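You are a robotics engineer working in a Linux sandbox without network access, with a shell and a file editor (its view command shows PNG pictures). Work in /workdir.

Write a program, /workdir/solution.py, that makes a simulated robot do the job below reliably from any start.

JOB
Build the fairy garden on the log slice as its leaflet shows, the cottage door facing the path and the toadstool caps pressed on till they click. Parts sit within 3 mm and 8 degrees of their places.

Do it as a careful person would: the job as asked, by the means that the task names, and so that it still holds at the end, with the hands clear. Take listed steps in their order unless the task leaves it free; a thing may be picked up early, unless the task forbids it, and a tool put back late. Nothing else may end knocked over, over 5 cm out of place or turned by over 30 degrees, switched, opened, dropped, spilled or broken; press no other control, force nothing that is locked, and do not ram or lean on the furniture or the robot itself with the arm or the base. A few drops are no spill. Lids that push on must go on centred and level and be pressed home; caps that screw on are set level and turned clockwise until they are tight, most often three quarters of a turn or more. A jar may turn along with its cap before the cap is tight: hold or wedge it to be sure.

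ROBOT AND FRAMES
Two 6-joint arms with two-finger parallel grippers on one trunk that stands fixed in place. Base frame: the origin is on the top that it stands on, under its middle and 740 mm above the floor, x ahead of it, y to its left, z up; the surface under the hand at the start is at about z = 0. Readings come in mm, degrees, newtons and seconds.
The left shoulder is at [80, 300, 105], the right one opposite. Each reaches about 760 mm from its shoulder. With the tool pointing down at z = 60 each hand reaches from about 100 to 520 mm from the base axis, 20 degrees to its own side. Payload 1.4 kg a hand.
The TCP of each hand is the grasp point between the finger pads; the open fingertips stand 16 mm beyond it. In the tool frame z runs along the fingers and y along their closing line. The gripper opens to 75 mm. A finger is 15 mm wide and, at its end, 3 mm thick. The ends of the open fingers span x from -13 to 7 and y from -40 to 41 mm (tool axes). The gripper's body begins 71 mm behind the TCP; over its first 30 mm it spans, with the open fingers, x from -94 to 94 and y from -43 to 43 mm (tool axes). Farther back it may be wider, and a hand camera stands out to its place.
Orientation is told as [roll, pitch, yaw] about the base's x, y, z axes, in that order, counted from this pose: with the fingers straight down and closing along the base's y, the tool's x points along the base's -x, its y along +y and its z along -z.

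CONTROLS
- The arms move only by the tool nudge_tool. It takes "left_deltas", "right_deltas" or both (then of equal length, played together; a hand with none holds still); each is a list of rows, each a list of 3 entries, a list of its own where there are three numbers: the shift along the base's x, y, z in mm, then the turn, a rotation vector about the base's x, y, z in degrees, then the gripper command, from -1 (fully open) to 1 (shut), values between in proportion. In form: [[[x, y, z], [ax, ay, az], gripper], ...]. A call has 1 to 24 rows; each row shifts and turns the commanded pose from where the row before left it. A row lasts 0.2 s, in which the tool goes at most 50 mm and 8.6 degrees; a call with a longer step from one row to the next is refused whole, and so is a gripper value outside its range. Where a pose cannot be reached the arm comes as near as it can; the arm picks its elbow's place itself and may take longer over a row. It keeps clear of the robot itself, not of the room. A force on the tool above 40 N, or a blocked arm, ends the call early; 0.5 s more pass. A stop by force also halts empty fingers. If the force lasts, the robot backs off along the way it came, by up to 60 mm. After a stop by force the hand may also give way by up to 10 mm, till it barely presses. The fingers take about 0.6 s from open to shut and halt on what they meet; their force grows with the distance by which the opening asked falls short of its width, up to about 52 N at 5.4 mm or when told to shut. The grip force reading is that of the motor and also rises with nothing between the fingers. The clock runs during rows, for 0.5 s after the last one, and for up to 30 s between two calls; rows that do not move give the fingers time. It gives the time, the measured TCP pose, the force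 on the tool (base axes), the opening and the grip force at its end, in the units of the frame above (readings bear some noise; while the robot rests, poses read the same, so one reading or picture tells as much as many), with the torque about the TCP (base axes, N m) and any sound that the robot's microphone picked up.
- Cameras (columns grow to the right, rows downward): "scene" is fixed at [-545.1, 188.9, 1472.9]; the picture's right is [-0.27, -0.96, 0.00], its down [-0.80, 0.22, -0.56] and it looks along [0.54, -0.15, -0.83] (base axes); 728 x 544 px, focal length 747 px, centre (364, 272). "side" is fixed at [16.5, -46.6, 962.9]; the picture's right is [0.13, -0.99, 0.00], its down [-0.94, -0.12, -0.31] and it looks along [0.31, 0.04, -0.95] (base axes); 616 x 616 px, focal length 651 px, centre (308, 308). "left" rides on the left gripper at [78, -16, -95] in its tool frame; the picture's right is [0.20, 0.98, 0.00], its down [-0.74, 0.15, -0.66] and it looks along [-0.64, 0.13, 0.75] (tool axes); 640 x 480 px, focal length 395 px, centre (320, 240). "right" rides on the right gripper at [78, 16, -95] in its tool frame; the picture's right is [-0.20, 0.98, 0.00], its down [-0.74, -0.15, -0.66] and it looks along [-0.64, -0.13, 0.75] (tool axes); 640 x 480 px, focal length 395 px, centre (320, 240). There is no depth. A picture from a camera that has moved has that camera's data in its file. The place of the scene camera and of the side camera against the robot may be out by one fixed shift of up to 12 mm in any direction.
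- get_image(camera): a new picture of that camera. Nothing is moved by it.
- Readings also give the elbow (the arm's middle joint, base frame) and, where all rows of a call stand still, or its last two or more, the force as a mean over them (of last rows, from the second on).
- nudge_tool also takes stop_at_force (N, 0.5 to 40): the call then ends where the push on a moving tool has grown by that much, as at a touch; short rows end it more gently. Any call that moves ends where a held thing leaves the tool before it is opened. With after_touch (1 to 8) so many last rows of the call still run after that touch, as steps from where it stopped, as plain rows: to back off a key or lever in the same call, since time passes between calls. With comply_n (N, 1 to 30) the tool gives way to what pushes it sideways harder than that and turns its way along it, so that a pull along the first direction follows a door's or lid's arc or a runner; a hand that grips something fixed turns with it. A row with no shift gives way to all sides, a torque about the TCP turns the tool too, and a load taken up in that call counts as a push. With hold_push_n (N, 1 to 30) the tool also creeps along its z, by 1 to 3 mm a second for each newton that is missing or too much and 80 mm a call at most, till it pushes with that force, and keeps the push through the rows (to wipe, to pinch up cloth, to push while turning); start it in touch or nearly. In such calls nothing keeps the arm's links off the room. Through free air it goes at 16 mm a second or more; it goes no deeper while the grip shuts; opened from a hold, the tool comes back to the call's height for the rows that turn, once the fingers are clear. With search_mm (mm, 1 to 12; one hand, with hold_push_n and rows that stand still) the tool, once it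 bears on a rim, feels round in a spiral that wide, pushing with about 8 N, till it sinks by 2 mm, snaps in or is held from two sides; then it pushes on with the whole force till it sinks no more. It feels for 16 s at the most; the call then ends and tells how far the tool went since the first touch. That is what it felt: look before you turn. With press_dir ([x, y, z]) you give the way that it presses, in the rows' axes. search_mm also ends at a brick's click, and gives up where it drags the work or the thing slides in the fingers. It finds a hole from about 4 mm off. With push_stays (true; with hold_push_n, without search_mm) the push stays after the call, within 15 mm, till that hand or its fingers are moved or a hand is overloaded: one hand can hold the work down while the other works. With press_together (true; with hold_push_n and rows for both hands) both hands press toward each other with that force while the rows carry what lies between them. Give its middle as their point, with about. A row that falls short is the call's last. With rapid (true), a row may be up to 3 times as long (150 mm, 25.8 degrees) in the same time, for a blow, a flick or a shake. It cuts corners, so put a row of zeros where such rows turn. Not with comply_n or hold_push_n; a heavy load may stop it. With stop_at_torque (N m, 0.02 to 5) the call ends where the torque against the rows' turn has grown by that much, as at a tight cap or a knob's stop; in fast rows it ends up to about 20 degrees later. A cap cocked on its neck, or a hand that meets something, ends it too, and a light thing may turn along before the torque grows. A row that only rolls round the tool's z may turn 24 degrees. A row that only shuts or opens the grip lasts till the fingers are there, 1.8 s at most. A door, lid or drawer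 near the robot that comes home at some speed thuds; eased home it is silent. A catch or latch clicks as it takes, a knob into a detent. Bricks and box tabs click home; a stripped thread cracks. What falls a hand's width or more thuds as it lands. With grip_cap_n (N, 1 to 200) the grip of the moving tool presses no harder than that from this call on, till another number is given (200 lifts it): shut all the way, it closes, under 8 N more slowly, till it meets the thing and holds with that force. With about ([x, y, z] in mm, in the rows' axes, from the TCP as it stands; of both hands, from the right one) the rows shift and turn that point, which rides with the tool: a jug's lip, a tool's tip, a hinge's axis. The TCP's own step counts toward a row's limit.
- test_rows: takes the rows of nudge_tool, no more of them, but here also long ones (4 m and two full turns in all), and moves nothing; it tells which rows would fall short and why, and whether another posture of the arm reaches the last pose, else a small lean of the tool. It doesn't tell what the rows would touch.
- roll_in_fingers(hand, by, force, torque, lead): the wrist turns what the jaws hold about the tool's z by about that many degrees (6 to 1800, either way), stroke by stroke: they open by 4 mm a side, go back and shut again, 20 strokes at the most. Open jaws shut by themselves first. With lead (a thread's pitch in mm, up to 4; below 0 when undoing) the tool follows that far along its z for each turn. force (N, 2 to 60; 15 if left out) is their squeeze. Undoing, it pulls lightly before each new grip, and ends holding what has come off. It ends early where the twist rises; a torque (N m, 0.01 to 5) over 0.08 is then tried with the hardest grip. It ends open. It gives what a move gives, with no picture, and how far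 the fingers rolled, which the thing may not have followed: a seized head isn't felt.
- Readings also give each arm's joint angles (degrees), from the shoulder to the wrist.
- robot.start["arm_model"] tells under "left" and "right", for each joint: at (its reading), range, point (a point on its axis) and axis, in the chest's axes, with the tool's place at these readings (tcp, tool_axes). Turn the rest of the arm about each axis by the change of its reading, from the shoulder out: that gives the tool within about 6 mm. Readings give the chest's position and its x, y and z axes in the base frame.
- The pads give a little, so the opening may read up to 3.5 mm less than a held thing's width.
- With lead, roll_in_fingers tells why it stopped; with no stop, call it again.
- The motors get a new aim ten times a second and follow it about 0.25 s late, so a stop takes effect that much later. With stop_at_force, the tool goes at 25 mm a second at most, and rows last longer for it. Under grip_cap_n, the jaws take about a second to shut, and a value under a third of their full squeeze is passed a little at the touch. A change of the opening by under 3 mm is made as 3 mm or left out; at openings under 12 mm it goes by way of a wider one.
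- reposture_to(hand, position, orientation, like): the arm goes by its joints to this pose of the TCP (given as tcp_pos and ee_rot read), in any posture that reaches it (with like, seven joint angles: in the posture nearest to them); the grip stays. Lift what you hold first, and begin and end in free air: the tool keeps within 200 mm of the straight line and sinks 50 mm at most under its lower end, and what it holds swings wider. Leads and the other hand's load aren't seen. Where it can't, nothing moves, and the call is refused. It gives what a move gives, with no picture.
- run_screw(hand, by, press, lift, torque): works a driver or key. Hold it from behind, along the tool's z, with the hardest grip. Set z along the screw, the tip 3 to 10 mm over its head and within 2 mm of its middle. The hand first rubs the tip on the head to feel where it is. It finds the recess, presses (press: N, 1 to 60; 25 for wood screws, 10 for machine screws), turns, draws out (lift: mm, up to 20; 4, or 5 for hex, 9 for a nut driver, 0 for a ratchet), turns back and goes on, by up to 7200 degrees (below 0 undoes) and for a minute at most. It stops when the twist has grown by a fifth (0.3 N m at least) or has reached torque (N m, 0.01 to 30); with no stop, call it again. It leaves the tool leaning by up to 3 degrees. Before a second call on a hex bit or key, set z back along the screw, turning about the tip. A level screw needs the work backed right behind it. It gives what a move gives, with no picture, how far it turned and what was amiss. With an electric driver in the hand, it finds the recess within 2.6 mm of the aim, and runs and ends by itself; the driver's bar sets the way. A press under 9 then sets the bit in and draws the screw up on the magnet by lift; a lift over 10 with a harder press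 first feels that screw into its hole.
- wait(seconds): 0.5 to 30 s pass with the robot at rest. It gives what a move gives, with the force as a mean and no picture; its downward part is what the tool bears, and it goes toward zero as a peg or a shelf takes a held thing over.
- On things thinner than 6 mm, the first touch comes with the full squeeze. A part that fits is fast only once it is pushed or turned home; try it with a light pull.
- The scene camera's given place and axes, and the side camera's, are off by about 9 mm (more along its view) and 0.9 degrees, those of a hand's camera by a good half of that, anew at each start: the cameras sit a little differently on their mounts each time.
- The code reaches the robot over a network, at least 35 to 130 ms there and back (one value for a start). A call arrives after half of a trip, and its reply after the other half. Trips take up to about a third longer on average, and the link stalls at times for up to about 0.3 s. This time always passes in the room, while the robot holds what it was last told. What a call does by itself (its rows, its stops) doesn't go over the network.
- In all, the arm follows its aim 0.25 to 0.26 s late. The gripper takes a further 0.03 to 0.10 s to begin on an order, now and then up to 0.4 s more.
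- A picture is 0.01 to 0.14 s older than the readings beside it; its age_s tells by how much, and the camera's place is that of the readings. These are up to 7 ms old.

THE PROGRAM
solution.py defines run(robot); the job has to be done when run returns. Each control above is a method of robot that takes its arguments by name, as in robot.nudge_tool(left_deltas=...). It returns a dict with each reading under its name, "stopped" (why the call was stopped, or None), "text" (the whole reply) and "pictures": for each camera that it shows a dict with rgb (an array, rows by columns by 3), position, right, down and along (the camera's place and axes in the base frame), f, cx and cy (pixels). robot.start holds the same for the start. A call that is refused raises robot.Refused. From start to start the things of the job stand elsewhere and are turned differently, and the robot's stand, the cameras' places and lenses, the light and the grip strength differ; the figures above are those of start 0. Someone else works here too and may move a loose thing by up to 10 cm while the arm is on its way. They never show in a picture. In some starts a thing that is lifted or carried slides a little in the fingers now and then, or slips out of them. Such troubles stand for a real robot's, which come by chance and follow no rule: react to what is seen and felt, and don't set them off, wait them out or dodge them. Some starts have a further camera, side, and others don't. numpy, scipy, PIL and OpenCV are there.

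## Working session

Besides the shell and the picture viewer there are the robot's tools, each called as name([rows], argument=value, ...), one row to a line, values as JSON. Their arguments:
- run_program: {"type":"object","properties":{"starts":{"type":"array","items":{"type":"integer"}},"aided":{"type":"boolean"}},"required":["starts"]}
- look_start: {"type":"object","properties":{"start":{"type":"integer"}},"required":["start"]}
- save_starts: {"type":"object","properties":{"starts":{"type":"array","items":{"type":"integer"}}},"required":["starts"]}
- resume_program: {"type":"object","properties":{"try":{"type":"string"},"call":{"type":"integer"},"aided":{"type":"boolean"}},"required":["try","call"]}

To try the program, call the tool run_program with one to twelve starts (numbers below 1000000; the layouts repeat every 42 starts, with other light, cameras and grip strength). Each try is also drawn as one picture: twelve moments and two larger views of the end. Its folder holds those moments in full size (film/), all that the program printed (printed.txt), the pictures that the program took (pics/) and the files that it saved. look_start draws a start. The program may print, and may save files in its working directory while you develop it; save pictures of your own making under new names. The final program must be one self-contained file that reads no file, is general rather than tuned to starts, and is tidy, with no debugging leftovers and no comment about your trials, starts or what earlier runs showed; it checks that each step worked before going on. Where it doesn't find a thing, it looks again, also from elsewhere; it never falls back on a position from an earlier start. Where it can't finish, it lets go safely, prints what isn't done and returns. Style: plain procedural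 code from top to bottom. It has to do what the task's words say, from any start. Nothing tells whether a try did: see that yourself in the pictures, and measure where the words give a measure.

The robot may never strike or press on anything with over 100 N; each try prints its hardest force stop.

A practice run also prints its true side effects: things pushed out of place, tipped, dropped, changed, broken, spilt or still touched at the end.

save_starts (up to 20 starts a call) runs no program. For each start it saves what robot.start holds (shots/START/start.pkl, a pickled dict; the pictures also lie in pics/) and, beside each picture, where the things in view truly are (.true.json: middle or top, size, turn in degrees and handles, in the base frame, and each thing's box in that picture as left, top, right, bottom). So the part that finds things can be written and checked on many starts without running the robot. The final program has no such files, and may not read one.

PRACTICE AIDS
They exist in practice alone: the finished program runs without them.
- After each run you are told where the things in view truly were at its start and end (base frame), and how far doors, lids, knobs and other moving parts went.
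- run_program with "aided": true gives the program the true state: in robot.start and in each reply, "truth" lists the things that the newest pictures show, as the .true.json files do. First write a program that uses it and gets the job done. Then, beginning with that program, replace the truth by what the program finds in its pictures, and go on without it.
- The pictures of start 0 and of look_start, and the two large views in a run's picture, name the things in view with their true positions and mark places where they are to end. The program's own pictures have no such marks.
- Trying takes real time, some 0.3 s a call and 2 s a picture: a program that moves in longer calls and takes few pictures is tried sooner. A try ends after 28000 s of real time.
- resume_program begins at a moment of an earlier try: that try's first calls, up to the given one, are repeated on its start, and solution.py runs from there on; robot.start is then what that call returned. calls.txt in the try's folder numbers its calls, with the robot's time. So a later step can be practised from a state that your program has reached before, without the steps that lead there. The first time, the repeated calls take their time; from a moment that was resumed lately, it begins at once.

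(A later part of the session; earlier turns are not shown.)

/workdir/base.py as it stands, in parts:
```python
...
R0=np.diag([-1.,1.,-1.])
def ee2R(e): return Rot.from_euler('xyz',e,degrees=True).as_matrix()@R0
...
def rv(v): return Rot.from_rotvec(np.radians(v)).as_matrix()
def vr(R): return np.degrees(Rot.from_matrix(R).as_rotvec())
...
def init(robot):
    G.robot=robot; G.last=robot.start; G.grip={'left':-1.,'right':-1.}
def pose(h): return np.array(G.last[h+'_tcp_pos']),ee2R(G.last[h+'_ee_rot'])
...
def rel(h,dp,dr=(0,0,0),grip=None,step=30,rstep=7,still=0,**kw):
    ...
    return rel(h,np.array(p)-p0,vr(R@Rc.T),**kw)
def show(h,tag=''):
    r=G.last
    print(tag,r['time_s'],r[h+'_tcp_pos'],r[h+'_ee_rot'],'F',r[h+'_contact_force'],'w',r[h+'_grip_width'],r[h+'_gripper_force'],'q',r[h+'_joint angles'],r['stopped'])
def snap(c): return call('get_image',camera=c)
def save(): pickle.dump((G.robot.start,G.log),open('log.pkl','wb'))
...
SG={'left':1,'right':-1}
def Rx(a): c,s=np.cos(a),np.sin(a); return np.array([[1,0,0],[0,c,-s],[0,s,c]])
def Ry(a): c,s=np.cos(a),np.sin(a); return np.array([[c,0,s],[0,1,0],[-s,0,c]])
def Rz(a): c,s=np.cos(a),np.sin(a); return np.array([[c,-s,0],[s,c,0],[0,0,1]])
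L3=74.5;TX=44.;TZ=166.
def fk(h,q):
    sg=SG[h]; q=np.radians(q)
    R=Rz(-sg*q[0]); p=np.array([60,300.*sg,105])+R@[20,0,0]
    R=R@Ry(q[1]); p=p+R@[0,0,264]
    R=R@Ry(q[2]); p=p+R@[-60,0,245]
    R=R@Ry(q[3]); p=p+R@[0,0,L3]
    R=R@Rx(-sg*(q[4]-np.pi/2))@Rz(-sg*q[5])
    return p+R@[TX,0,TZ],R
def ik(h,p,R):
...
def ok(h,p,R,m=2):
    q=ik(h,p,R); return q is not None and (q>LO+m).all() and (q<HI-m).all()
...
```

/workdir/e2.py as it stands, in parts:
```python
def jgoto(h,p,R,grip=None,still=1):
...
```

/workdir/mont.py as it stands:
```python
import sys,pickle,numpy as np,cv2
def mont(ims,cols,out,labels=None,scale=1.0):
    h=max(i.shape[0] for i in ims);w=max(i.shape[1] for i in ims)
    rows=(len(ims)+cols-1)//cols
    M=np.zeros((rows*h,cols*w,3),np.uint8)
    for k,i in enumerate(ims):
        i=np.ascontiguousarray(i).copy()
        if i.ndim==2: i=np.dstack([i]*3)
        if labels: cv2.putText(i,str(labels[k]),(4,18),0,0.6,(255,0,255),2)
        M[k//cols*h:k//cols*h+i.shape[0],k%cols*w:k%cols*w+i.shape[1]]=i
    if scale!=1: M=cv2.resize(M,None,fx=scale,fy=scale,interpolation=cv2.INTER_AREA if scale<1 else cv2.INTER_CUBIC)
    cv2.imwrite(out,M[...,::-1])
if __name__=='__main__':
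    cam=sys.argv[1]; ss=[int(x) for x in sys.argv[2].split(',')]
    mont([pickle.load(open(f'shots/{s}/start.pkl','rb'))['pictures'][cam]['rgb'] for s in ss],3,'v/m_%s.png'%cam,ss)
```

View /workdir/v/a.png

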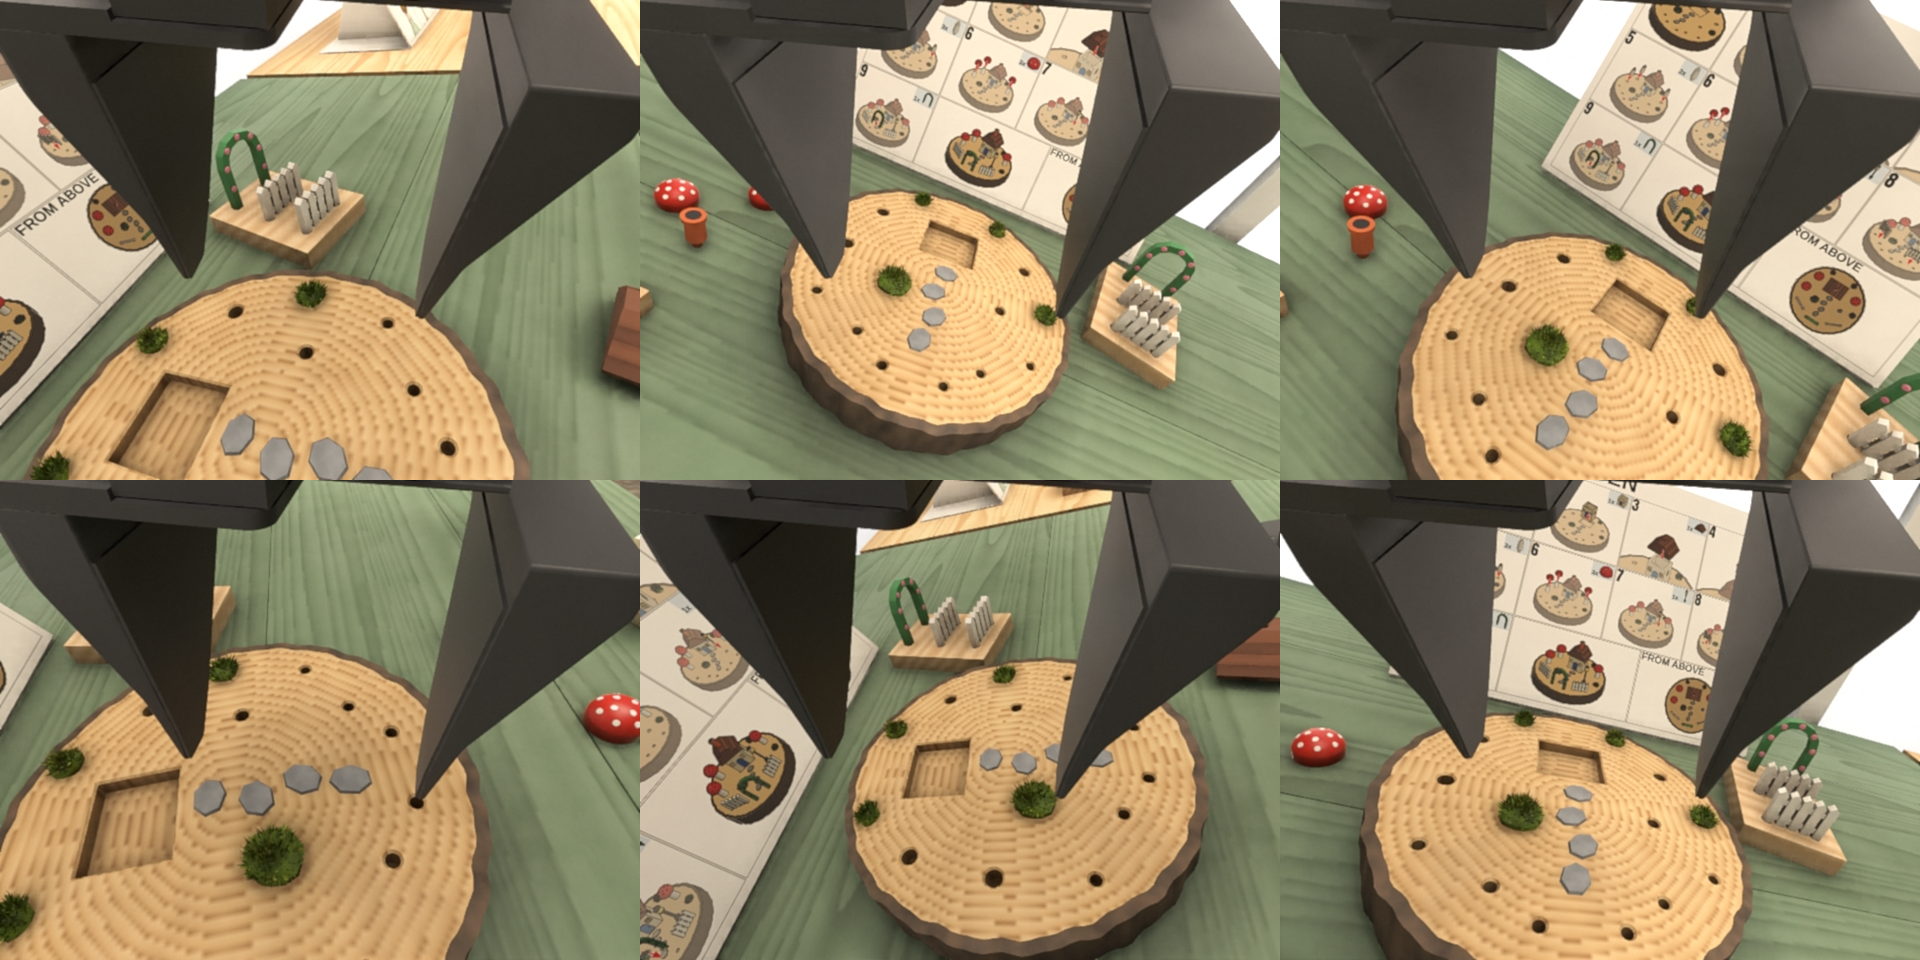

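```bash
cd /workdir; cat > cal1.py <<'E'
import pickle,numpy as np,cv2,itertools
from base import *
from scipy.optimize import least_squares
H=np.array([[-70,62],[-84,8],[78,53],[58,-5],[-86.5,-49],[-47,-69],[86.5,-49],[47,-69],[-22,-88],[22,-88.]])
def views(run):
    st,log=pickle.load(open(f'runs/{run}/log.pkl','rb')); V=[]; last=st
    for n,k,r in log:
        if 'left_tcp_pos' in r: last=r
        if n=='get_image':
            h=k['camera']; P=r['pictures'][h]
            V.append(dict(h=h,P=P,r=last,run=run))
    return st,V
def camRT(P): 
    R=np.array([P['right'],P['down'],P['along']]).T; U,_,Vt=np.linalg.svd(R); return U@Vt,np.array(P['position'])
def proj(R,t,X,f=395.1):
    L=(X-t)@R; return L[:,:2]/L[:,2:]*f+[319.5,239.5]
def blobs(rgb):
    g=cv2.GaussianBlur(rgb.astype('f'),(0,0),0.8); bg=cv2.medianBlur(rgb,41).astype('f')
    wood=(bg[...,0]>bg[...,1]*1.08)&(bg[...,1]>bg[...,2]*1.15)&(bg[...,0]>90)
    m=(g[...,0]<0.55*bg[...,0])
    n,l,s,c=cv2.connectedComponentsWithStats(m.astype('u1')); o=[]
    for i in range(1,n):
        x,y,w,h,a=s[i]
        if 15<a<600 and a>0.55*w*h and max(w,h)<2.5*min(w,h) and wood[int(c[i][1]),int(c[i][0])] and x>0 and y>0 and x+w<640 and y+h<480:
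            col=g[l==i].mean(0)
            if col[0]>col[1]: o.append(c[i])
    return np.array(o)
if __name__=='__main__':
  ALL=[]
  for run in('006_start4','006_start6'):
    st,V=views(run); T={t['name']:t for t in st['truth']}['log slice']
    Rs=Rz(np.radians(T['yaw'])); ts=np.array(T['centre'][:2]+[30.])
    for v in V:
        R,t=camRT(v['P']); R=Rs.T@R; t=Rs.T@(t-ts); v['nom']=(R,t)
        B=blobs(v['P']['rgb']); X=np.c_[H,np.zeros(10)]
        if len(B)<5: continue
        d=np.c_[(B-[319.5,239.5])/395.1,np.ones(len(B))]@R.T; W=(t+d*(-t[2]/d[:,2:]))[:,:2]
        best=None
        for (i,j) in itertools.combinations(range(len(B)),2):
            for a in np.where(np.linalg.norm(H-W[i],axis=1)<45)[0]:
                for b in np.where(np.linalg.norm(H-W[j],axis=1)<45)[0]:
                    if a==b: continue
                    Wc=W@[1,1j];Hc=H@[1,1j]; s=(Hc[a]-Hc[b])/(Wc[i]-Wc[j])
                    if abs(s-1)>0.25: continue
                    Z=(Wc-Wc[i])*s+Hc[a]; D=np.abs(Z[:,None]-Hc); sc=np.maximum(0,8-D.min(1)).sum()
                    if best is None or sc>best[0]: best=(sc,D)
        D=best[1]; k=D.min(1)<8; idx=D.argmin(1)[k]; B=B[k]
        if len(B)<5: continue
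        f=lambda x:(proj(rv(x[:3])@R,t+x[3:],X[idx])-B).ravel()
        r=least_squares(f,np.zeros(6)); v.update(idx=idx,B=B,x=r.x); ALL.append(v)
  def res(z):
    Hh=z[:20].reshape(10,2); X=np.c_[Hh,np.zeros(10)]; o=[(Hh-H).ravel()*0.05]
    for k,v in enumerate(ALL):
        x=z[20+6*k:26+6*k]; R,t=v['nom']; o.append((proj(rv(x[:3])@R,t+x[3:],X[v['idx']])-v['B']).ravel())
    return np.concatenate(o)
  r=least_squares(res,np.concatenate([H.ravel()]+[v['x'] for v in ALL]),max_nfev=8); print(len(ALL),r.fun.std()); print(r.x[:20].reshape(10,2).round(2).tolist())
  for k,v in enumerate(ALL):
    x=r.x[20+6*k:26+6*k]; v['est']=(rv(x[:3])@v['nom'][0],v['nom'][1]+x[3:])
    if k%5==0: print(v['run'],v['h'],len(v['B']),x.round(1))
  pickle.dump(ALL,open('cal1.pkl','wb'))
E
time python3 cal1.py
```

```text
104 0.3298603004956336
[[-69.93, 62.08], [-84.44, 7.51], [77.76, 53.14], [57.25, -5.4], [-86.18, -47.83], [-46.96, -68.98], [86.86, -48.79], [47.37, -69.51], [-22.1, -87.94], [22.37, -88.29]]
006_start4 left 5 [ 2.3 -0.8 -1.4 13.2 -9.8 -7.2]
006_start4 left 8 [ 3.  -1.1 -1.   9.3 -5.3 -5.4]
006_start4 left 7 [ 2.6 -1.1 -1.1  8.7 -2.6 -2.1]
006_start4 left 8 [ 2.2 -1.3 -1.1 10.9 -7.7 -4.9]
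006_start4 left 6 [ 3.1 -0.8 -1.2 10.  -7.4 -5.2]
006_start4 left 9 [ 2.5 -1.5 -1.6 10.3 -7.8 -9.9]
006_start4 right 7 [ 1.3 -2.2  3.  -3.3  1.4 -1.7]
006_start4 right 7 [ 0.9 -2.   3.  -1.3  1.8 -5.4]
006_start4 right 7 [ 1.1 -2.2  3.2 -5.   0.8 -1.7]
006_start4 right 7 [ 1.  -2.4  3.  -5.2 -0.3 -2.5]
006_start4 right 10 [  1.4  -1.7   3.2  -0.   -1.6 -10.4]
006_start6 left 9 [-0.7  1.1  3.6 -9.5 -5.1  1.2]
006_start6 left 6 [-1.5  0.2  3.  -6.3 -8.5 -1.3]
006_start6 left 9 [-1.   0.5  3.4  0.2 -4.1  0.7]
006_start6 left 8 [-1.9  0.2  2.9 -4.4 -8.  -0.4]
006_start6 left 10 [-0.5  1.2  3.6  0.3 -4.6  1.8]
006_start6 left 10 [-0.5  1.2  3.8 -0.1 -4.3  1.4]
006_start6 right 7 [ 0.2 -1.3 -2.4 -2.1 -2.7 -6.9]
006_start6 right 6 [ 1.3 -1.8 -2.2 -3.5 -2.8 -8.7]
006_start6 right 7 [ 0.7 -1.5 -2.7 -1.1 -2.6 -7.1]
006_start6 right 9 [  1.7  -0.5  -1.9   0.9   0.7 -14.3]
real	0m8.725s
user	0m9.555s
sys	0m0.606s
```

```bash
cd /workdir; cat > cal2.py <<'E'
import pickle,numpy as np,cv2
from base import *
from cal1 import proj
ALL=pickle.load(open('cal1.pkl','rb'))
S=0.5; g=(np.arange(480)-239.5)*S; X,Y=np.meshgrid(g,g); GR=np.stack([X,Y,0*X],-1).reshape(-1,3)
PL=[(-40,101,20),(43,100,20),(97,6,20),(-37,-15,24)]
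base=(np.hypot(X,Y)<110)&~((abs(X)<29)&(abs(Y-53)<26))
for x,y,r in PL: base&=np.hypot(X-x,Y-y)>r
HH=np.array([[-69.93, 62.08], [-84.44, 7.51], [77.76, 53.14], [57.25, -5.4], [-86.18, -47.83], [-46.96, -68.98], [86.86, -48.79], [47.37, -69.51], [-22.1, -87.94], [22.37, -88.29]])
for x,y in HH: base&=np.hypot(X-x,Y-y)>8
def warp(im,R,t):
    u=proj(R,t,GR).astype('f').reshape(480,480,2)
    return cv2.remap(im,u[...,0],u[...,1],cv2.INTER_LINEAR,borderValue=0)
def feat(rgb,R,t):
    w=warp(rgb.astype('f'),R,t)
    m=base&(w[...,0]>w[...,1]*1.05)&(w[...,0]>0.55*np.percentile(w[...,0][base],85))
    m=cv2.erode(m.astype('u1'),np.ones((5,5))).astype('f')
    L=np.log(w.sum(-1)+5)
    b=lambda s:cv2.GaussianBlur(L*m,(0,0),s)/(cv2.GaussianBlur(m,(0,0),s)+1e-6)
    F=(b(1.0)-b(6))*m
    F/=np.sqrt((F**2).sum()/m.sum())
    return F,m,w
def align(rgb,R,t,T,W,n=4):
    gy,gx=np.gradient(T,S)
    for it in range(n):
        F,m,_=feat(rgb,R,t); k=(m>0)&(W>0)
        P=GR[k.ravel()]; d=P-t
        # motion of the plane point seen by a pixel under camera twist
        e=(F-T)[k]; G3=np.c_[gx[k],gy[k],np.zeros(k.sum())]; G3[:,2]=-(G3[:,0]*d[:,0]+G3[:,1]*d[:,1])/d[:,2]
        J=np.c_[np.cross(d,G3),G3]; w=1/(1+(e/1.0)**2)/(1+(np.linalg.norm(d,axis=1)/200)**4)
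        x=np.linalg.solve((J.T*w)@J,(J.T*w)@e)*1.3
        R=rv(np.degrees(x[:3]))@R; t=t+x[3:]
    return R,t,np.corrcoef(F[k],T[k])[0,1]
if __name__=='__main__':
  for it in range(6):
    A=0;W=0;C=0
    for v in ALL:
        R,t=v['est']; F,m,w=feat(v['P']['rgb'],R,t); d=GR-t; wt=(np.abs(d[:,2])/np.linalg.norm(d,axis=1)**3*4e4).reshape(480,480)**2
        A=A+F*m*wt; W=W+m*wt
        vis=(w.sum(-1)>0)*wt*np.maximum(cv2.morphologyEx((w[...,0]>0.6*np.percentile(w[...,0][base],85)).astype('u1'),cv2.MORPH_CLOSE,np.ones((41,41))),1e-3)
        C=C+np.dstack([w,np.ones((480,480))])*vis[...,None]
    T=A/(W+1e-9); W=cv2.erode((W>0).astype('u1'),np.ones((3,3))); cs=[];mv=[]
    for v in ALL:
        R,t,c=align(v['P']['rgb'],*v['est'],T,W); mv.append(np.linalg.norm(t-v['est'][1])); v['est']=(R,t); v['c']=c; cs.append(c)
    print(it,np.percentile(cs,[0,10,50]).round(2),np.percentile(mv,[50,90,100]).round(2),flush=True)
  pickle.dump((ALL,T,W),open('cal2.pkl','wb'))
  cv2.imwrite('v/a.png',cv2.resize((C[...,:3]/C[...,3:])[::-1,:,::-1],None,fx=2,fy=2))
E
time python3 cal2.py
```

```text
0 [0.92 0.95 0.98] [ 1.57  2.88 15.65]
1 [0.93 0.96 0.99] [0.31 0.48 0.73]
2 [0.93 0.96 0.99] [0.2  0.27 0.39]
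3 [0.93 0.96 0.99] [0.17 0.22 0.26]
4 [0.93 0.96 0.99] [0.14 0.18 0.22]
5 [0.93 0.96 0.99] [0.12 0.15 0.19][ WARN:0@85.268] global loadsave.cpp:1063 imwrite_ Unsupported depth image for selected encoder is fallbacked to CV_8U.

real	1m25.486s
user	2m43.732s
sys	0m5.207s
```

View /workdir/v/a.png

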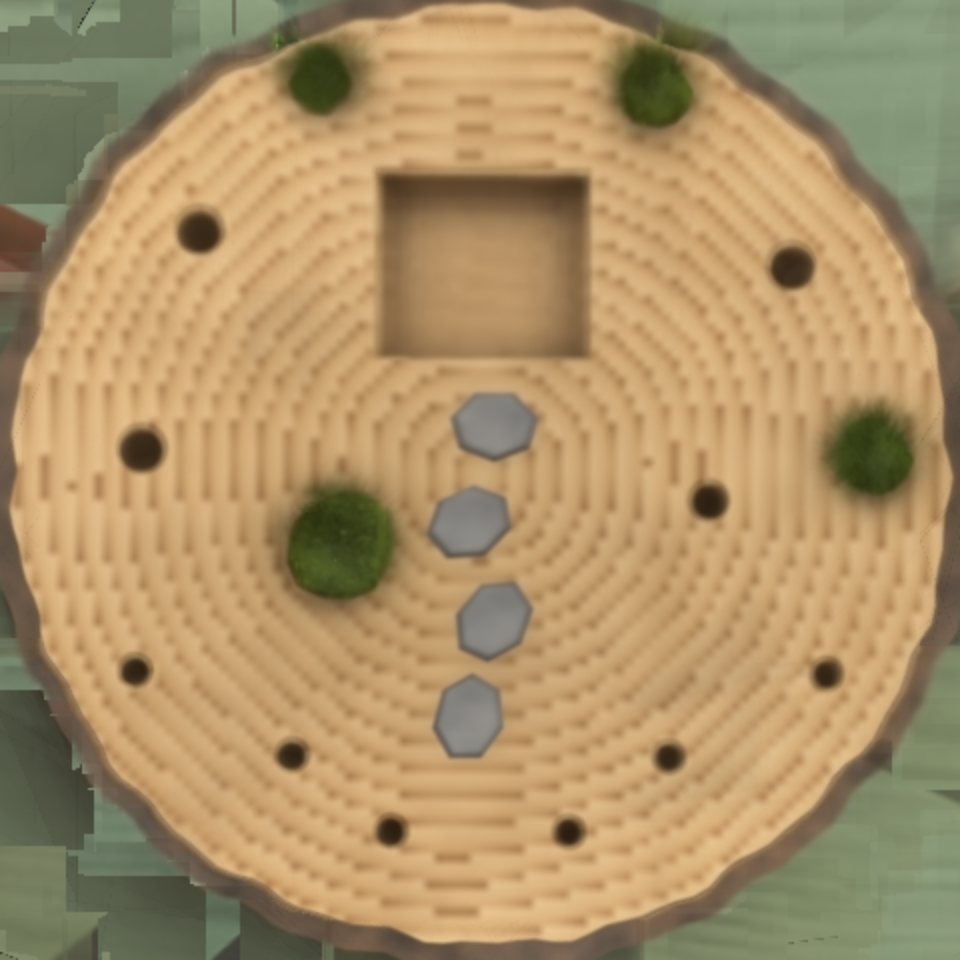

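```bash
cd /workdir; cat > cal3.py <<'E'
import pickle,numpy as np,cv2
from base import *
from cal1 import proj
from cal2 import *
from scipy.optimize import least_squares
from scipy.sparse import lil_matrix
ALL,T,W=pickle.load(open('cal2.pkl','rb'))
gy,gx=np.gradient(T,S)
# local patch offsets
cells=[(i,j) for i in range(0,480,60) for j in range(0,480,60)]
obs=[]
for n,v in enumerate(ALL):
    F,m,_=feat(v['P']['rgb'],*v['est']); m=cv2.erode(m*(W>0),np.ones((5,5)))
    for c,(i,j) in enumerate(cells):
        s=np.s_[i:i+60,j:j+60]; k=m[s]>0
        if k.sum()<1200: continue
        if np.corrcoef(F[s][k],T[s][k])[0,1]<0.9: continue
        A=np.c_[gx[s][k],gy[s][k],T[s][k]]; x=np.linalg.lstsq(A,F[s][k],rcond=None)[0]; d=x[:2]/x[2]
        kk=(W[s]>0); p=np.array([X[s][kk].mean(),Y[s][kk].mean()])
        C=A[:,:2].T@A[:,:2]/k.sum()
        if np.linalg.eigvalsh(C)[0]<0.04: continue
        obs.append((n,c,p,proj(*v['est'],np.array([[*(p-d),0]]))[0]))
print(len(obs))
vi=np.array([o[0] for o in obs]);P=np.array([o[2] for o in obs]);U=np.array([o[3] for o in obs])
R_=np.array([v['est'][0] for v in ALL]);t_=np.array([v['est'][1] for v in ALL])
def fixP(z,P): 
    return np.c_[P[:,0]*(1+z[0])+z[1]*P[:,1],P[:,1]*(1-z[0])+z[1]*P[:,0]]/(1+P@z[2:4]/100)[:,None]
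def res(z,free):
    x=z[8:].reshape(-1,6); R=Rot.from_rotvec(np.radians(x[:,:3])).as_matrix()@R_; t=t_+x[:,3:]
    Q=np.c_[fixP(z,P),np.zeros(len(P))]
    L=np.einsum('ni,nij->nj',Q-t[vi],R[vi]); u=L[:,:2]/L[:,2:]; k=z[4:8]*free
    u=u*(1+k[3]*(u**2).sum(1,keepdims=True))
    return (u*(395.1+k[0])+[319.5+k[1],239.5+k[2]]-U).ravel()
for free in (1,0):
    r=least_squares(res,np.zeros(8+6*len(ALL)),args=(free,),max_nfev=10,x_scale='jac'); print(r.fun.std(),r.x[:8].round(4))
x=r.x[8:].reshape(-1,6)
for n,v in enumerate(ALL): v['est']=(rv(x[n,:3])@R_[n],t_[n]+x[n,3:])
pickle.dump(ALL,open('cal3.pkl','wb'))
E
time python3 cal3.py
cat > cal4.py <<'E'
import pickle,numpy as np
from base import *
from scipy.optimize import least_squares
ALL=pickle.load(open('cal3.pkl','rb'))
from cal1 import camRT
def chain(h,q):
    sg=SG[h]; q=np.radians(q); A=[];O=[]
    p=np.array([60,300.*sg,105]); A.append(np.array([0,0,-sg*1.]));O.append(p)
    R=Rz(-sg*q[0]); p=p+R@[20,0,0]; A.append(R[:,1]);O.append(p)
    R=R@Ry(q[1]); p=p+R@[0,0,264]; A.append(R[:,1]);O.append(p)
    R=R@Ry(q[2]); p=p+R@[-60,0,245]; A.append(R[:,1]);O.append(p)
    R=R@Ry(q[3]); p=p+R@[0,0,L3]; A.append(-sg*R[:,0]);O.append(p)
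    R=R@Rx(-sg*(q[4]-np.pi/2)); A.append(-sg*R[:,2]);O.append(p)
    R=R@Rz(-sg*q[5])
    return np.array(A),np.array(O),p+R@[TX,0,TZ],R
def grav(A,O,p,R):
    M=[(1,(O[1]+O[2])/2,1.2),(2,(O[2]+O[3])/2,1.0),(3,(O[3]+O[4])/2,.45),(4,O[4]+30*R[:,2],.4),(5,p+R@[-35,0,-85],.7)]
    return np.array([sum(A[j]@np.cross(c-O[j],[0,0,-9.81*m]) for k,c,m in M if k>=j)/1000 for j in range(6)])
if __name__=='__main__':
 for run in('006_start4','006_start6'):
  V=[v for v in ALL if v['run']==run]
  for v in V:
    h=v['h']; p=np.array(v['r'][h+'_tcp_pos']); R=ee2R(v['r'][h+'_ee_rot']); v['q']=ik(h,p,R); v['g']=grav(*chain(h,v['q']))
    Rc,tc=camRT(v['P']); v['he']=(R.T@Rc,R.T@(tc-p))
  HE={h:(Rot.from_matrix([v['he'][0] for v in V if v['h']==h]).mean().as_matrix(),np.mean([v['he'][1] for v in V if v['h']==h],0)) for h in SG}
  print(run,{h:HE[h][1].round(2) for h in SG})
  st=pickle.load(open(f'runs/{run}/log.pkl','rb'))[0]; T={t['name']:t for t in st['truth']}['log slice']
  for name,mask in (('offsets+he',[1]*12+[0]*12),('+sag',[1]*18+[0]*6),('+base',[1]*24)):
    mask=np.array(mask)
    def res(z):
        o=[]; Rs=Rz(np.radians(T['yaw']+z[3])); ts=np.array(T['centre'][:2]+[30.])+z[:3]
        for v in V:
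            h=v['h']; y=(z[5:29] if h=='left' else z[29:])*mask
            p,R=fk(h,v['q']+y[:6]+y[12:18]*v['g'])
            t=p+R@(HE[h][1]+y[9:12]); R=R@rv(y[6:9])@HE[h][0]
            B=rv(y[18:21]); b=np.array([60,300*SG[h],0]); t=B@(t-b)+b+y[21:24]; R=B@R
            Re,te=v['est']; Re=Rs@Re; te=ts+Rs@te*(1+z[4]/100)
            o+=list(te-t)+list(vr(Re@R.T)*4)
        return np.array(o+list(z[5:]*0.02)+list(z[[0,1,3]]*3))
    r=least_squares(res,np.zeros(53)); e=r.fun[:6*len(V)].reshape(-1,6)/[1,1,1,4,4,4]
    print(name,'rms',e.std(0).round(2),'slice',r.x[:5].round(2))
    for y in (r.x[5:29],r.x[29:]): print('   dq',y[:6].round(2),'he',y[6:12].round(2),'sag',y[12:18].round(2),'base',y[18:].round(1))
E
time python3 cal4.py
```

```text
3006
0.030259550017848882 [ 1.000e-03  3.000e-04 -4.000e-04  8.000e-04  1.327e-01  2.670e-02
  5.900e-02  1.000e-04]
0.03030163501573066 [ 1.000000e-03  4.000000e-04 -4.000000e-04  8.000000e-04 -1.161029e+02
  6.532700e+01  3.477200e+00 -1.132852e+02]
006_start4 {'left': array([ 78.46, -16.86, -94.28]), 'right': array([ 77.07,  14.88, -95.96])}
offsets+he rms [0.95 0.67 1.16 0.14 0.16 0.15] slice [ 0.95 -0.91  9.22 -0.93 -2.12]
   dq [ 1.83 -0.9   1.67 -3.37  1.4   1.05] he [-0.06 -0.32  1.75 -4.19 -0.72 -1.54] sag [-0. -0. -0. -0. -0.  0.] base [ 0.  0. -0. -0.  0.  0.]
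   dq [ 0.43  1.03 -1.47  0.83  2.03  0.12] he [-0.36  0.09 -2.27 -3.18  0.71  2.55] sag [0. 0. 0. 0. 0. 0.] base [0. 0. 0. 0. 0. 0.]
+sag rms [0.91 0.7  0.77 0.16 0.14 0.15] slice [ 0.68 -0.4   6.73 -0.9  -1.68]
   dq [ 1.82 -1.36  7.98 -4.18  1.4   1.08] he [-0.05 -0.32  1.76 -3.55 -0.83 -2.47] sag [ 0.    0.04 -1.05  0.93  0.51 -0.56] base [-0.  0. -0. -0. -0.  0.]
   dq [ 0.52  0.99 -4.61  0.71  2.03  0.14] he [-0.31  0.09 -2.23 -2.53  0.79  3.59] sag [-0.    0.    0.62  0.08  0.8   2.12] base [0. 0. 0. 0. 0. 0.]
+base rms [0.41 0.33 0.16 0.04 0.03 0.09] slice [ 0.   -0.    8.11 -0.   -1.2 ]
   dq [ 0.04  0.3   0.38 -3.16  0.21  0.64] he [-0.01 -0.22  1.88 -3.53 -0.71 -0.01] sag [ 0.    0.04  0.04  0.26  1.35 -0.12] base [ 0.1 -1.3 -0.1 -6.9 -1.1  1.1]
   dq [ 0.25 -0.53 -0.33  0.54  1.59 -0.67] he [-0.38  0.07 -2.24 -1.58  0.53  1.94] sag [0.   0.05 0.06 0.48 1.06 5.49] base [-0.1 -0.3  0.3  4.6  3.5 -1.1]
006_start6 {'left': array([ 78.4 , -16.9 , -94.21]), 'right': array([ 77.26,  14.84, -96.04])}
offsets+he rms [0.51 0.56 0.51 0.11 0.09 0.16] slice [-0.27 -0.08 11.49  0.62 -1.18]
   dq [-0.61  0.5  -0.47  1.64  0.32  2.82] he [ 0.07 -0.37 -0.59  1.51 -1.25 -7.29] sag [ 0. -0. -0.  0.  0.  0.] base [-0.  0. -0. -0. -0.  0.]
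   dq [ 0.5   0.3  -0.47  0.53  1.97  0.45] he [-0.1  -0.03  1.45 -2.42 -0.77  3.27] sag [0. 0. 0. 0. 0. 0.] base [0. 0. 0. 0. 0. 0.]
+sag rms [0.51 0.48 0.5  0.11 0.06 0.16] slice [-0.27 -0.12  9.74  0.65 -1.05]
   dq [-0.59  0.13 -2.43  1.65  0.33  2.86] he [ 0.06 -0.35 -0.6   1.74 -1.28 -5.64] sag [-0.    0.05  0.37  0.08  0.53 -2.86] base [ 0. -0. -0. -0. -0. -0.]
   dq [ 0.5  -0.11 -0.64  0.32  1.94  0.39] he [-0.07  0.    1.46 -2.17 -0.77  4.64] sag [-0.    0.04  0.06  0.49  0.64  4.53] base [0. 0. 0. 0. 0. 0.]
+base rms [0.36 0.33 0.15 0.04 0.04 0.1 ] slice [-0.   -0.   10.04  0.   -1.1 ]
   dq [ 0.12  0.55 -0.69  1.95 -0.6   3.22] he [ 0.1  -0.26 -0.54  1.66 -1.47 -5.64] sag [ 0.    0.05  0.06  0.48  1.51 -0.92] base [ 0.  -1.4 -0.1 10.9  4.7 -2.1]
   dq [ 0.02 -0.25  0.2  -0.1   1.09  0.67] he [-0.07  0.03  1.54 -2.24 -0.68  5.66] sag [0.   0.06 0.04 0.65 1.05 7.81] base [-0.2 -1.   0.   2.6  1.2  2.1]
real	0m14.681s
user	0m26.022s
sys	0m0.782s

real	0m13.134s
user	0m17.998s
sys	0m0.152s
```

```bash
cd /workdir; sed -n '1,/G.log\[-1\]/p' e2.py >> base.py; sed -i "s/^def show(h,tag=''):/def show(h,tag=''):/; s/    print(tag,r\['time_s'\]/    say(tag,r['time_s']/" base.py; cat >> base.py <<'E'
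def say(*a):
    with open('say.txt','a') as f: print(*a,file=f)
def tool(az,lean=0,roll=0,side=0): return rv([0,0,az])@rv([side,-lean,0])@rv([0,0,roll])@R0
def azim(h,p): return np.degrees(np.arctan2(p[1]-300*SG[h],p[0]-60))
E
cat > e3.py <<'E'
def run(robot):
    init(robot)
    for h in SG: jgoto(h,np.array([330,330*SG[h],190.]),ee2R([0,-15,0]))
    for h in SG:
        for g in (-1,-.5,0,.5,1,-1): rel(h,[0,0,0],grip=g,still=4); show(h,g); snap(h)
    c=np.array([330,130,140.])
    a=azim('right',c); d=np.array([np.cos(np.radians(a)),np.sin(np.radians(a)),0])
    jgoto('right',np.array([60,-300,230.])+d*370,tool(a,62)); show('right')
    for g in (-1,1):
      for roll in (-110,-80,-45,0,45,90,110)[::-g]:
        R=tool(azim('left',c),0,roll); jgoto('left',c+R@[44,0,0],R,grip=g,still=3); show('left'); snap('right')
    jgoto('left',np.array([330,330,190.]),ee2R([0,-15,0]),grip=-1)
    jgoto('right',np.array([330,-330,190.]),ee2R([0,-15,0]))
    T=robot.start['truth']
    def look(h,name,k=0,rolls=(-70,0,70),dist=150,leans=(5,30)):
        t=[t for t in T if t['name']==name][k]; c=np.array(t['centre'])
        for lean in leans:
          for roll in rolls:
            R=tool(azim(h,c),0,roll)@Ry(np.radians(-lean)); d=R@np.array([-0.42,0.1*SG[h],0.9]); p=c-d*dist-R@[78,-16*SG[h],-95]
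            if p[2]<75: p[2]=75
            if not ok(h,p,R): say('no',name,roll,lean); continue
            p0,Rc=pose(h)
            if p0[2]<115: rel(h,[0,0,120-p0[2]])
            up=p.copy(); up[2]=max(p[2],115)
            if ok(h,up,R): jgoto(h,up,R)
            jgoto(h,p,R); show(h,name); snap(h)
        rel(h,[0,0,40])
    look('right','cottage roof',dist=190); look('right','picket fence',dist=210,rolls=(-90,-40,0,50))
    look('left','chimney pot',dist=170); look('left','toadstool cap',1,dist=170,rolls=(0,))
    look('left','toy lantern',dist=220,rolls=(-60,40))
    save()
E
cat base.py e3.py > solution.py; python3 -c "
from base import *
R=tool(0,0,0)@Ry(np.radians(-30)); print(R[:,2], tool(0,30)[:,2])"
```

```text
[ 0.5        0.        -0.8660254] [ 0.5        0.        -0.8660254]
```

run_program(starts=[4], aided=true)

```text
start 4: the program ran to its end; ended at 250 s after 159 calls; force stops 0; side effects: none; picture: runs/007_start4/film.png
truly, at the start (base frame, mm): log slice middle [351.0, 27.0, 23.0], turned -84.0 degrees; fairy cottage middle [41.0, -123.0, 30.0], turned -57.0 degrees; cottage roof middle [162.0, -113.0, 19.0], turned 79.0 degrees; chimney pot middle [312.0, 220.0, 17.0], turned -80.0 degrees; toy lantern middle [230.0, 392.0, 49.0], turned -91.0 degrees; toadstool stem middle [166.0, 374.0, 8.0], turned -78.0 degrees; toadstool stem middle [241.0, 489.0, 24.0], turned 66.0 degrees; toadstool stem middle [162.0, 188.0, 24.0], turned -94.0 degrees; picket fence middle [405.0, -173.0, 31.0], turned -102.0 degrees; picket fence middle [448.0, -182.0, 31.0], turned -102.0 degrees; rose arch middle [492.0, -192.0, 50.0], turned -102.0 degrees; toadstool cap middle [123.0, -19.0, 10.0], turned 100.0 degrees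; toadstool cap middle [345.0, 266.0, 10.0], turned 83.0 degrees; toadstool cap middle [391.0, 212.0, 10.0], turned 103.0 degrees; fence holder middle [448.0, -182.0, 10.0], turned -102.0 degrees; peg holder middle [228.0, 308.0, 10.0], turned -91.0 degrees
truly, at the end (base frame, mm): log slice middle [351.0, 27.0, 23.0], turned -84.0 degrees; fairy cottage middle [41.0, -123.0, 30.0], turned -57.0 degrees; cottage roof middle [162.0, -113.0, 19.0], turned 79.0 degrees; chimney pot middle [312.0, 220.0, 17.0], turned -80.0 degrees; toy lantern middle [230.0, 392.0, 49.0], turned -91.0 degrees; toadstool stem middle [166.0, 374.0, 8.0], turned -78.0 degrees; toadstool stem middle [241.0, 489.0, 24.0], turned 66.0 degrees; toadstool stem middle [162.0, 188.0, 24.0], turned -94.0 degrees; picket fence middle [405.0, -173.0, 31.0], turned -102.0 degrees; picket fence middle [448.0, -182.0, 31.0], turned -102.0 degrees; rose arch middle [492.0, -192.0, 50.0], turned -102.0 degrees; toadstool cap middle [123.0, -19.0, 10.0], turned 100.0 degrees; toadstool cap middle [345.0, 266.0, 10.0], turned 83.0 degrees; toadstool cap middle [391.0, 212.0, 10.0], turned 103.0 degrees; fence holder middle [448.0, -182.0, 10.0], turned -102.0 degrees; peg holder middle [228.0, 308.0, 10.0], turned -91.0 degrees
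```

```bash
cd /workdir; grep -n -i "stop\|^no" runs/007_start4/say.txt; sed -n 1,6p runs/007_start4/say.txt | cut -c1-100; python3 -c "
from mont import *
from cal1 import views
st,V=views('007_start4'); print(len(V))
ims=[v['P']['rgb'][::-1,::-1] for v in V]
mont([ims[i] for i in (12,13,15,17,20,22,24,2,4)],3,'v/a.png',scale=.8)
mont(ims[26:],5,'v/b.png',range(26,60),scale=.6)
"
```

```text
38:no picket fence -90 30
-1 5.7 [330.3, 330.4, 189.5] [0.4, -14.8, 0.3] F [1.0, -0.9, -0.3] w 75.0 0.0 q [-6.2, -2.4, 0.0, 91
-0.5 7.8 [329.5, 330.4, 189.1] [0.0, -14.9, 0.1] F [-0.2, -0.6, 0.3] w 56.0 0.1 q [-6.4, -2.6, 0.0, 
0 9.8 [329.5, 330.3, 189.1] [0.1, -14.9, 0.1] F [0.2, 0.0, -0.2] w 38.0 0.1 q [-6.4, -2.6, 0.0, 91.6
0.5 11.8 [329.5, 330.2, 189.1] [0.1, -14.9, 0.1] F [-1.0, 0.2, 0.1] w 19.0 0.1 q [-6.3, -2.6, 0.0, 9
1 13.8 [329.5, 330.1, 189.2] [0.1, -14.9, 0.0] F [0.4, -0.5, 0.2] w 0.0 41.0 q [-6.3, -2.6, 0.0, 91.
-1 16.0 [329.5, 330.2, 189.2] [0.1, -14.9, 0.0] F [0.3, 0.3, -0.3] w 75.0 0.1 q [-6.3, -2.6, 0.0, 91
51
```

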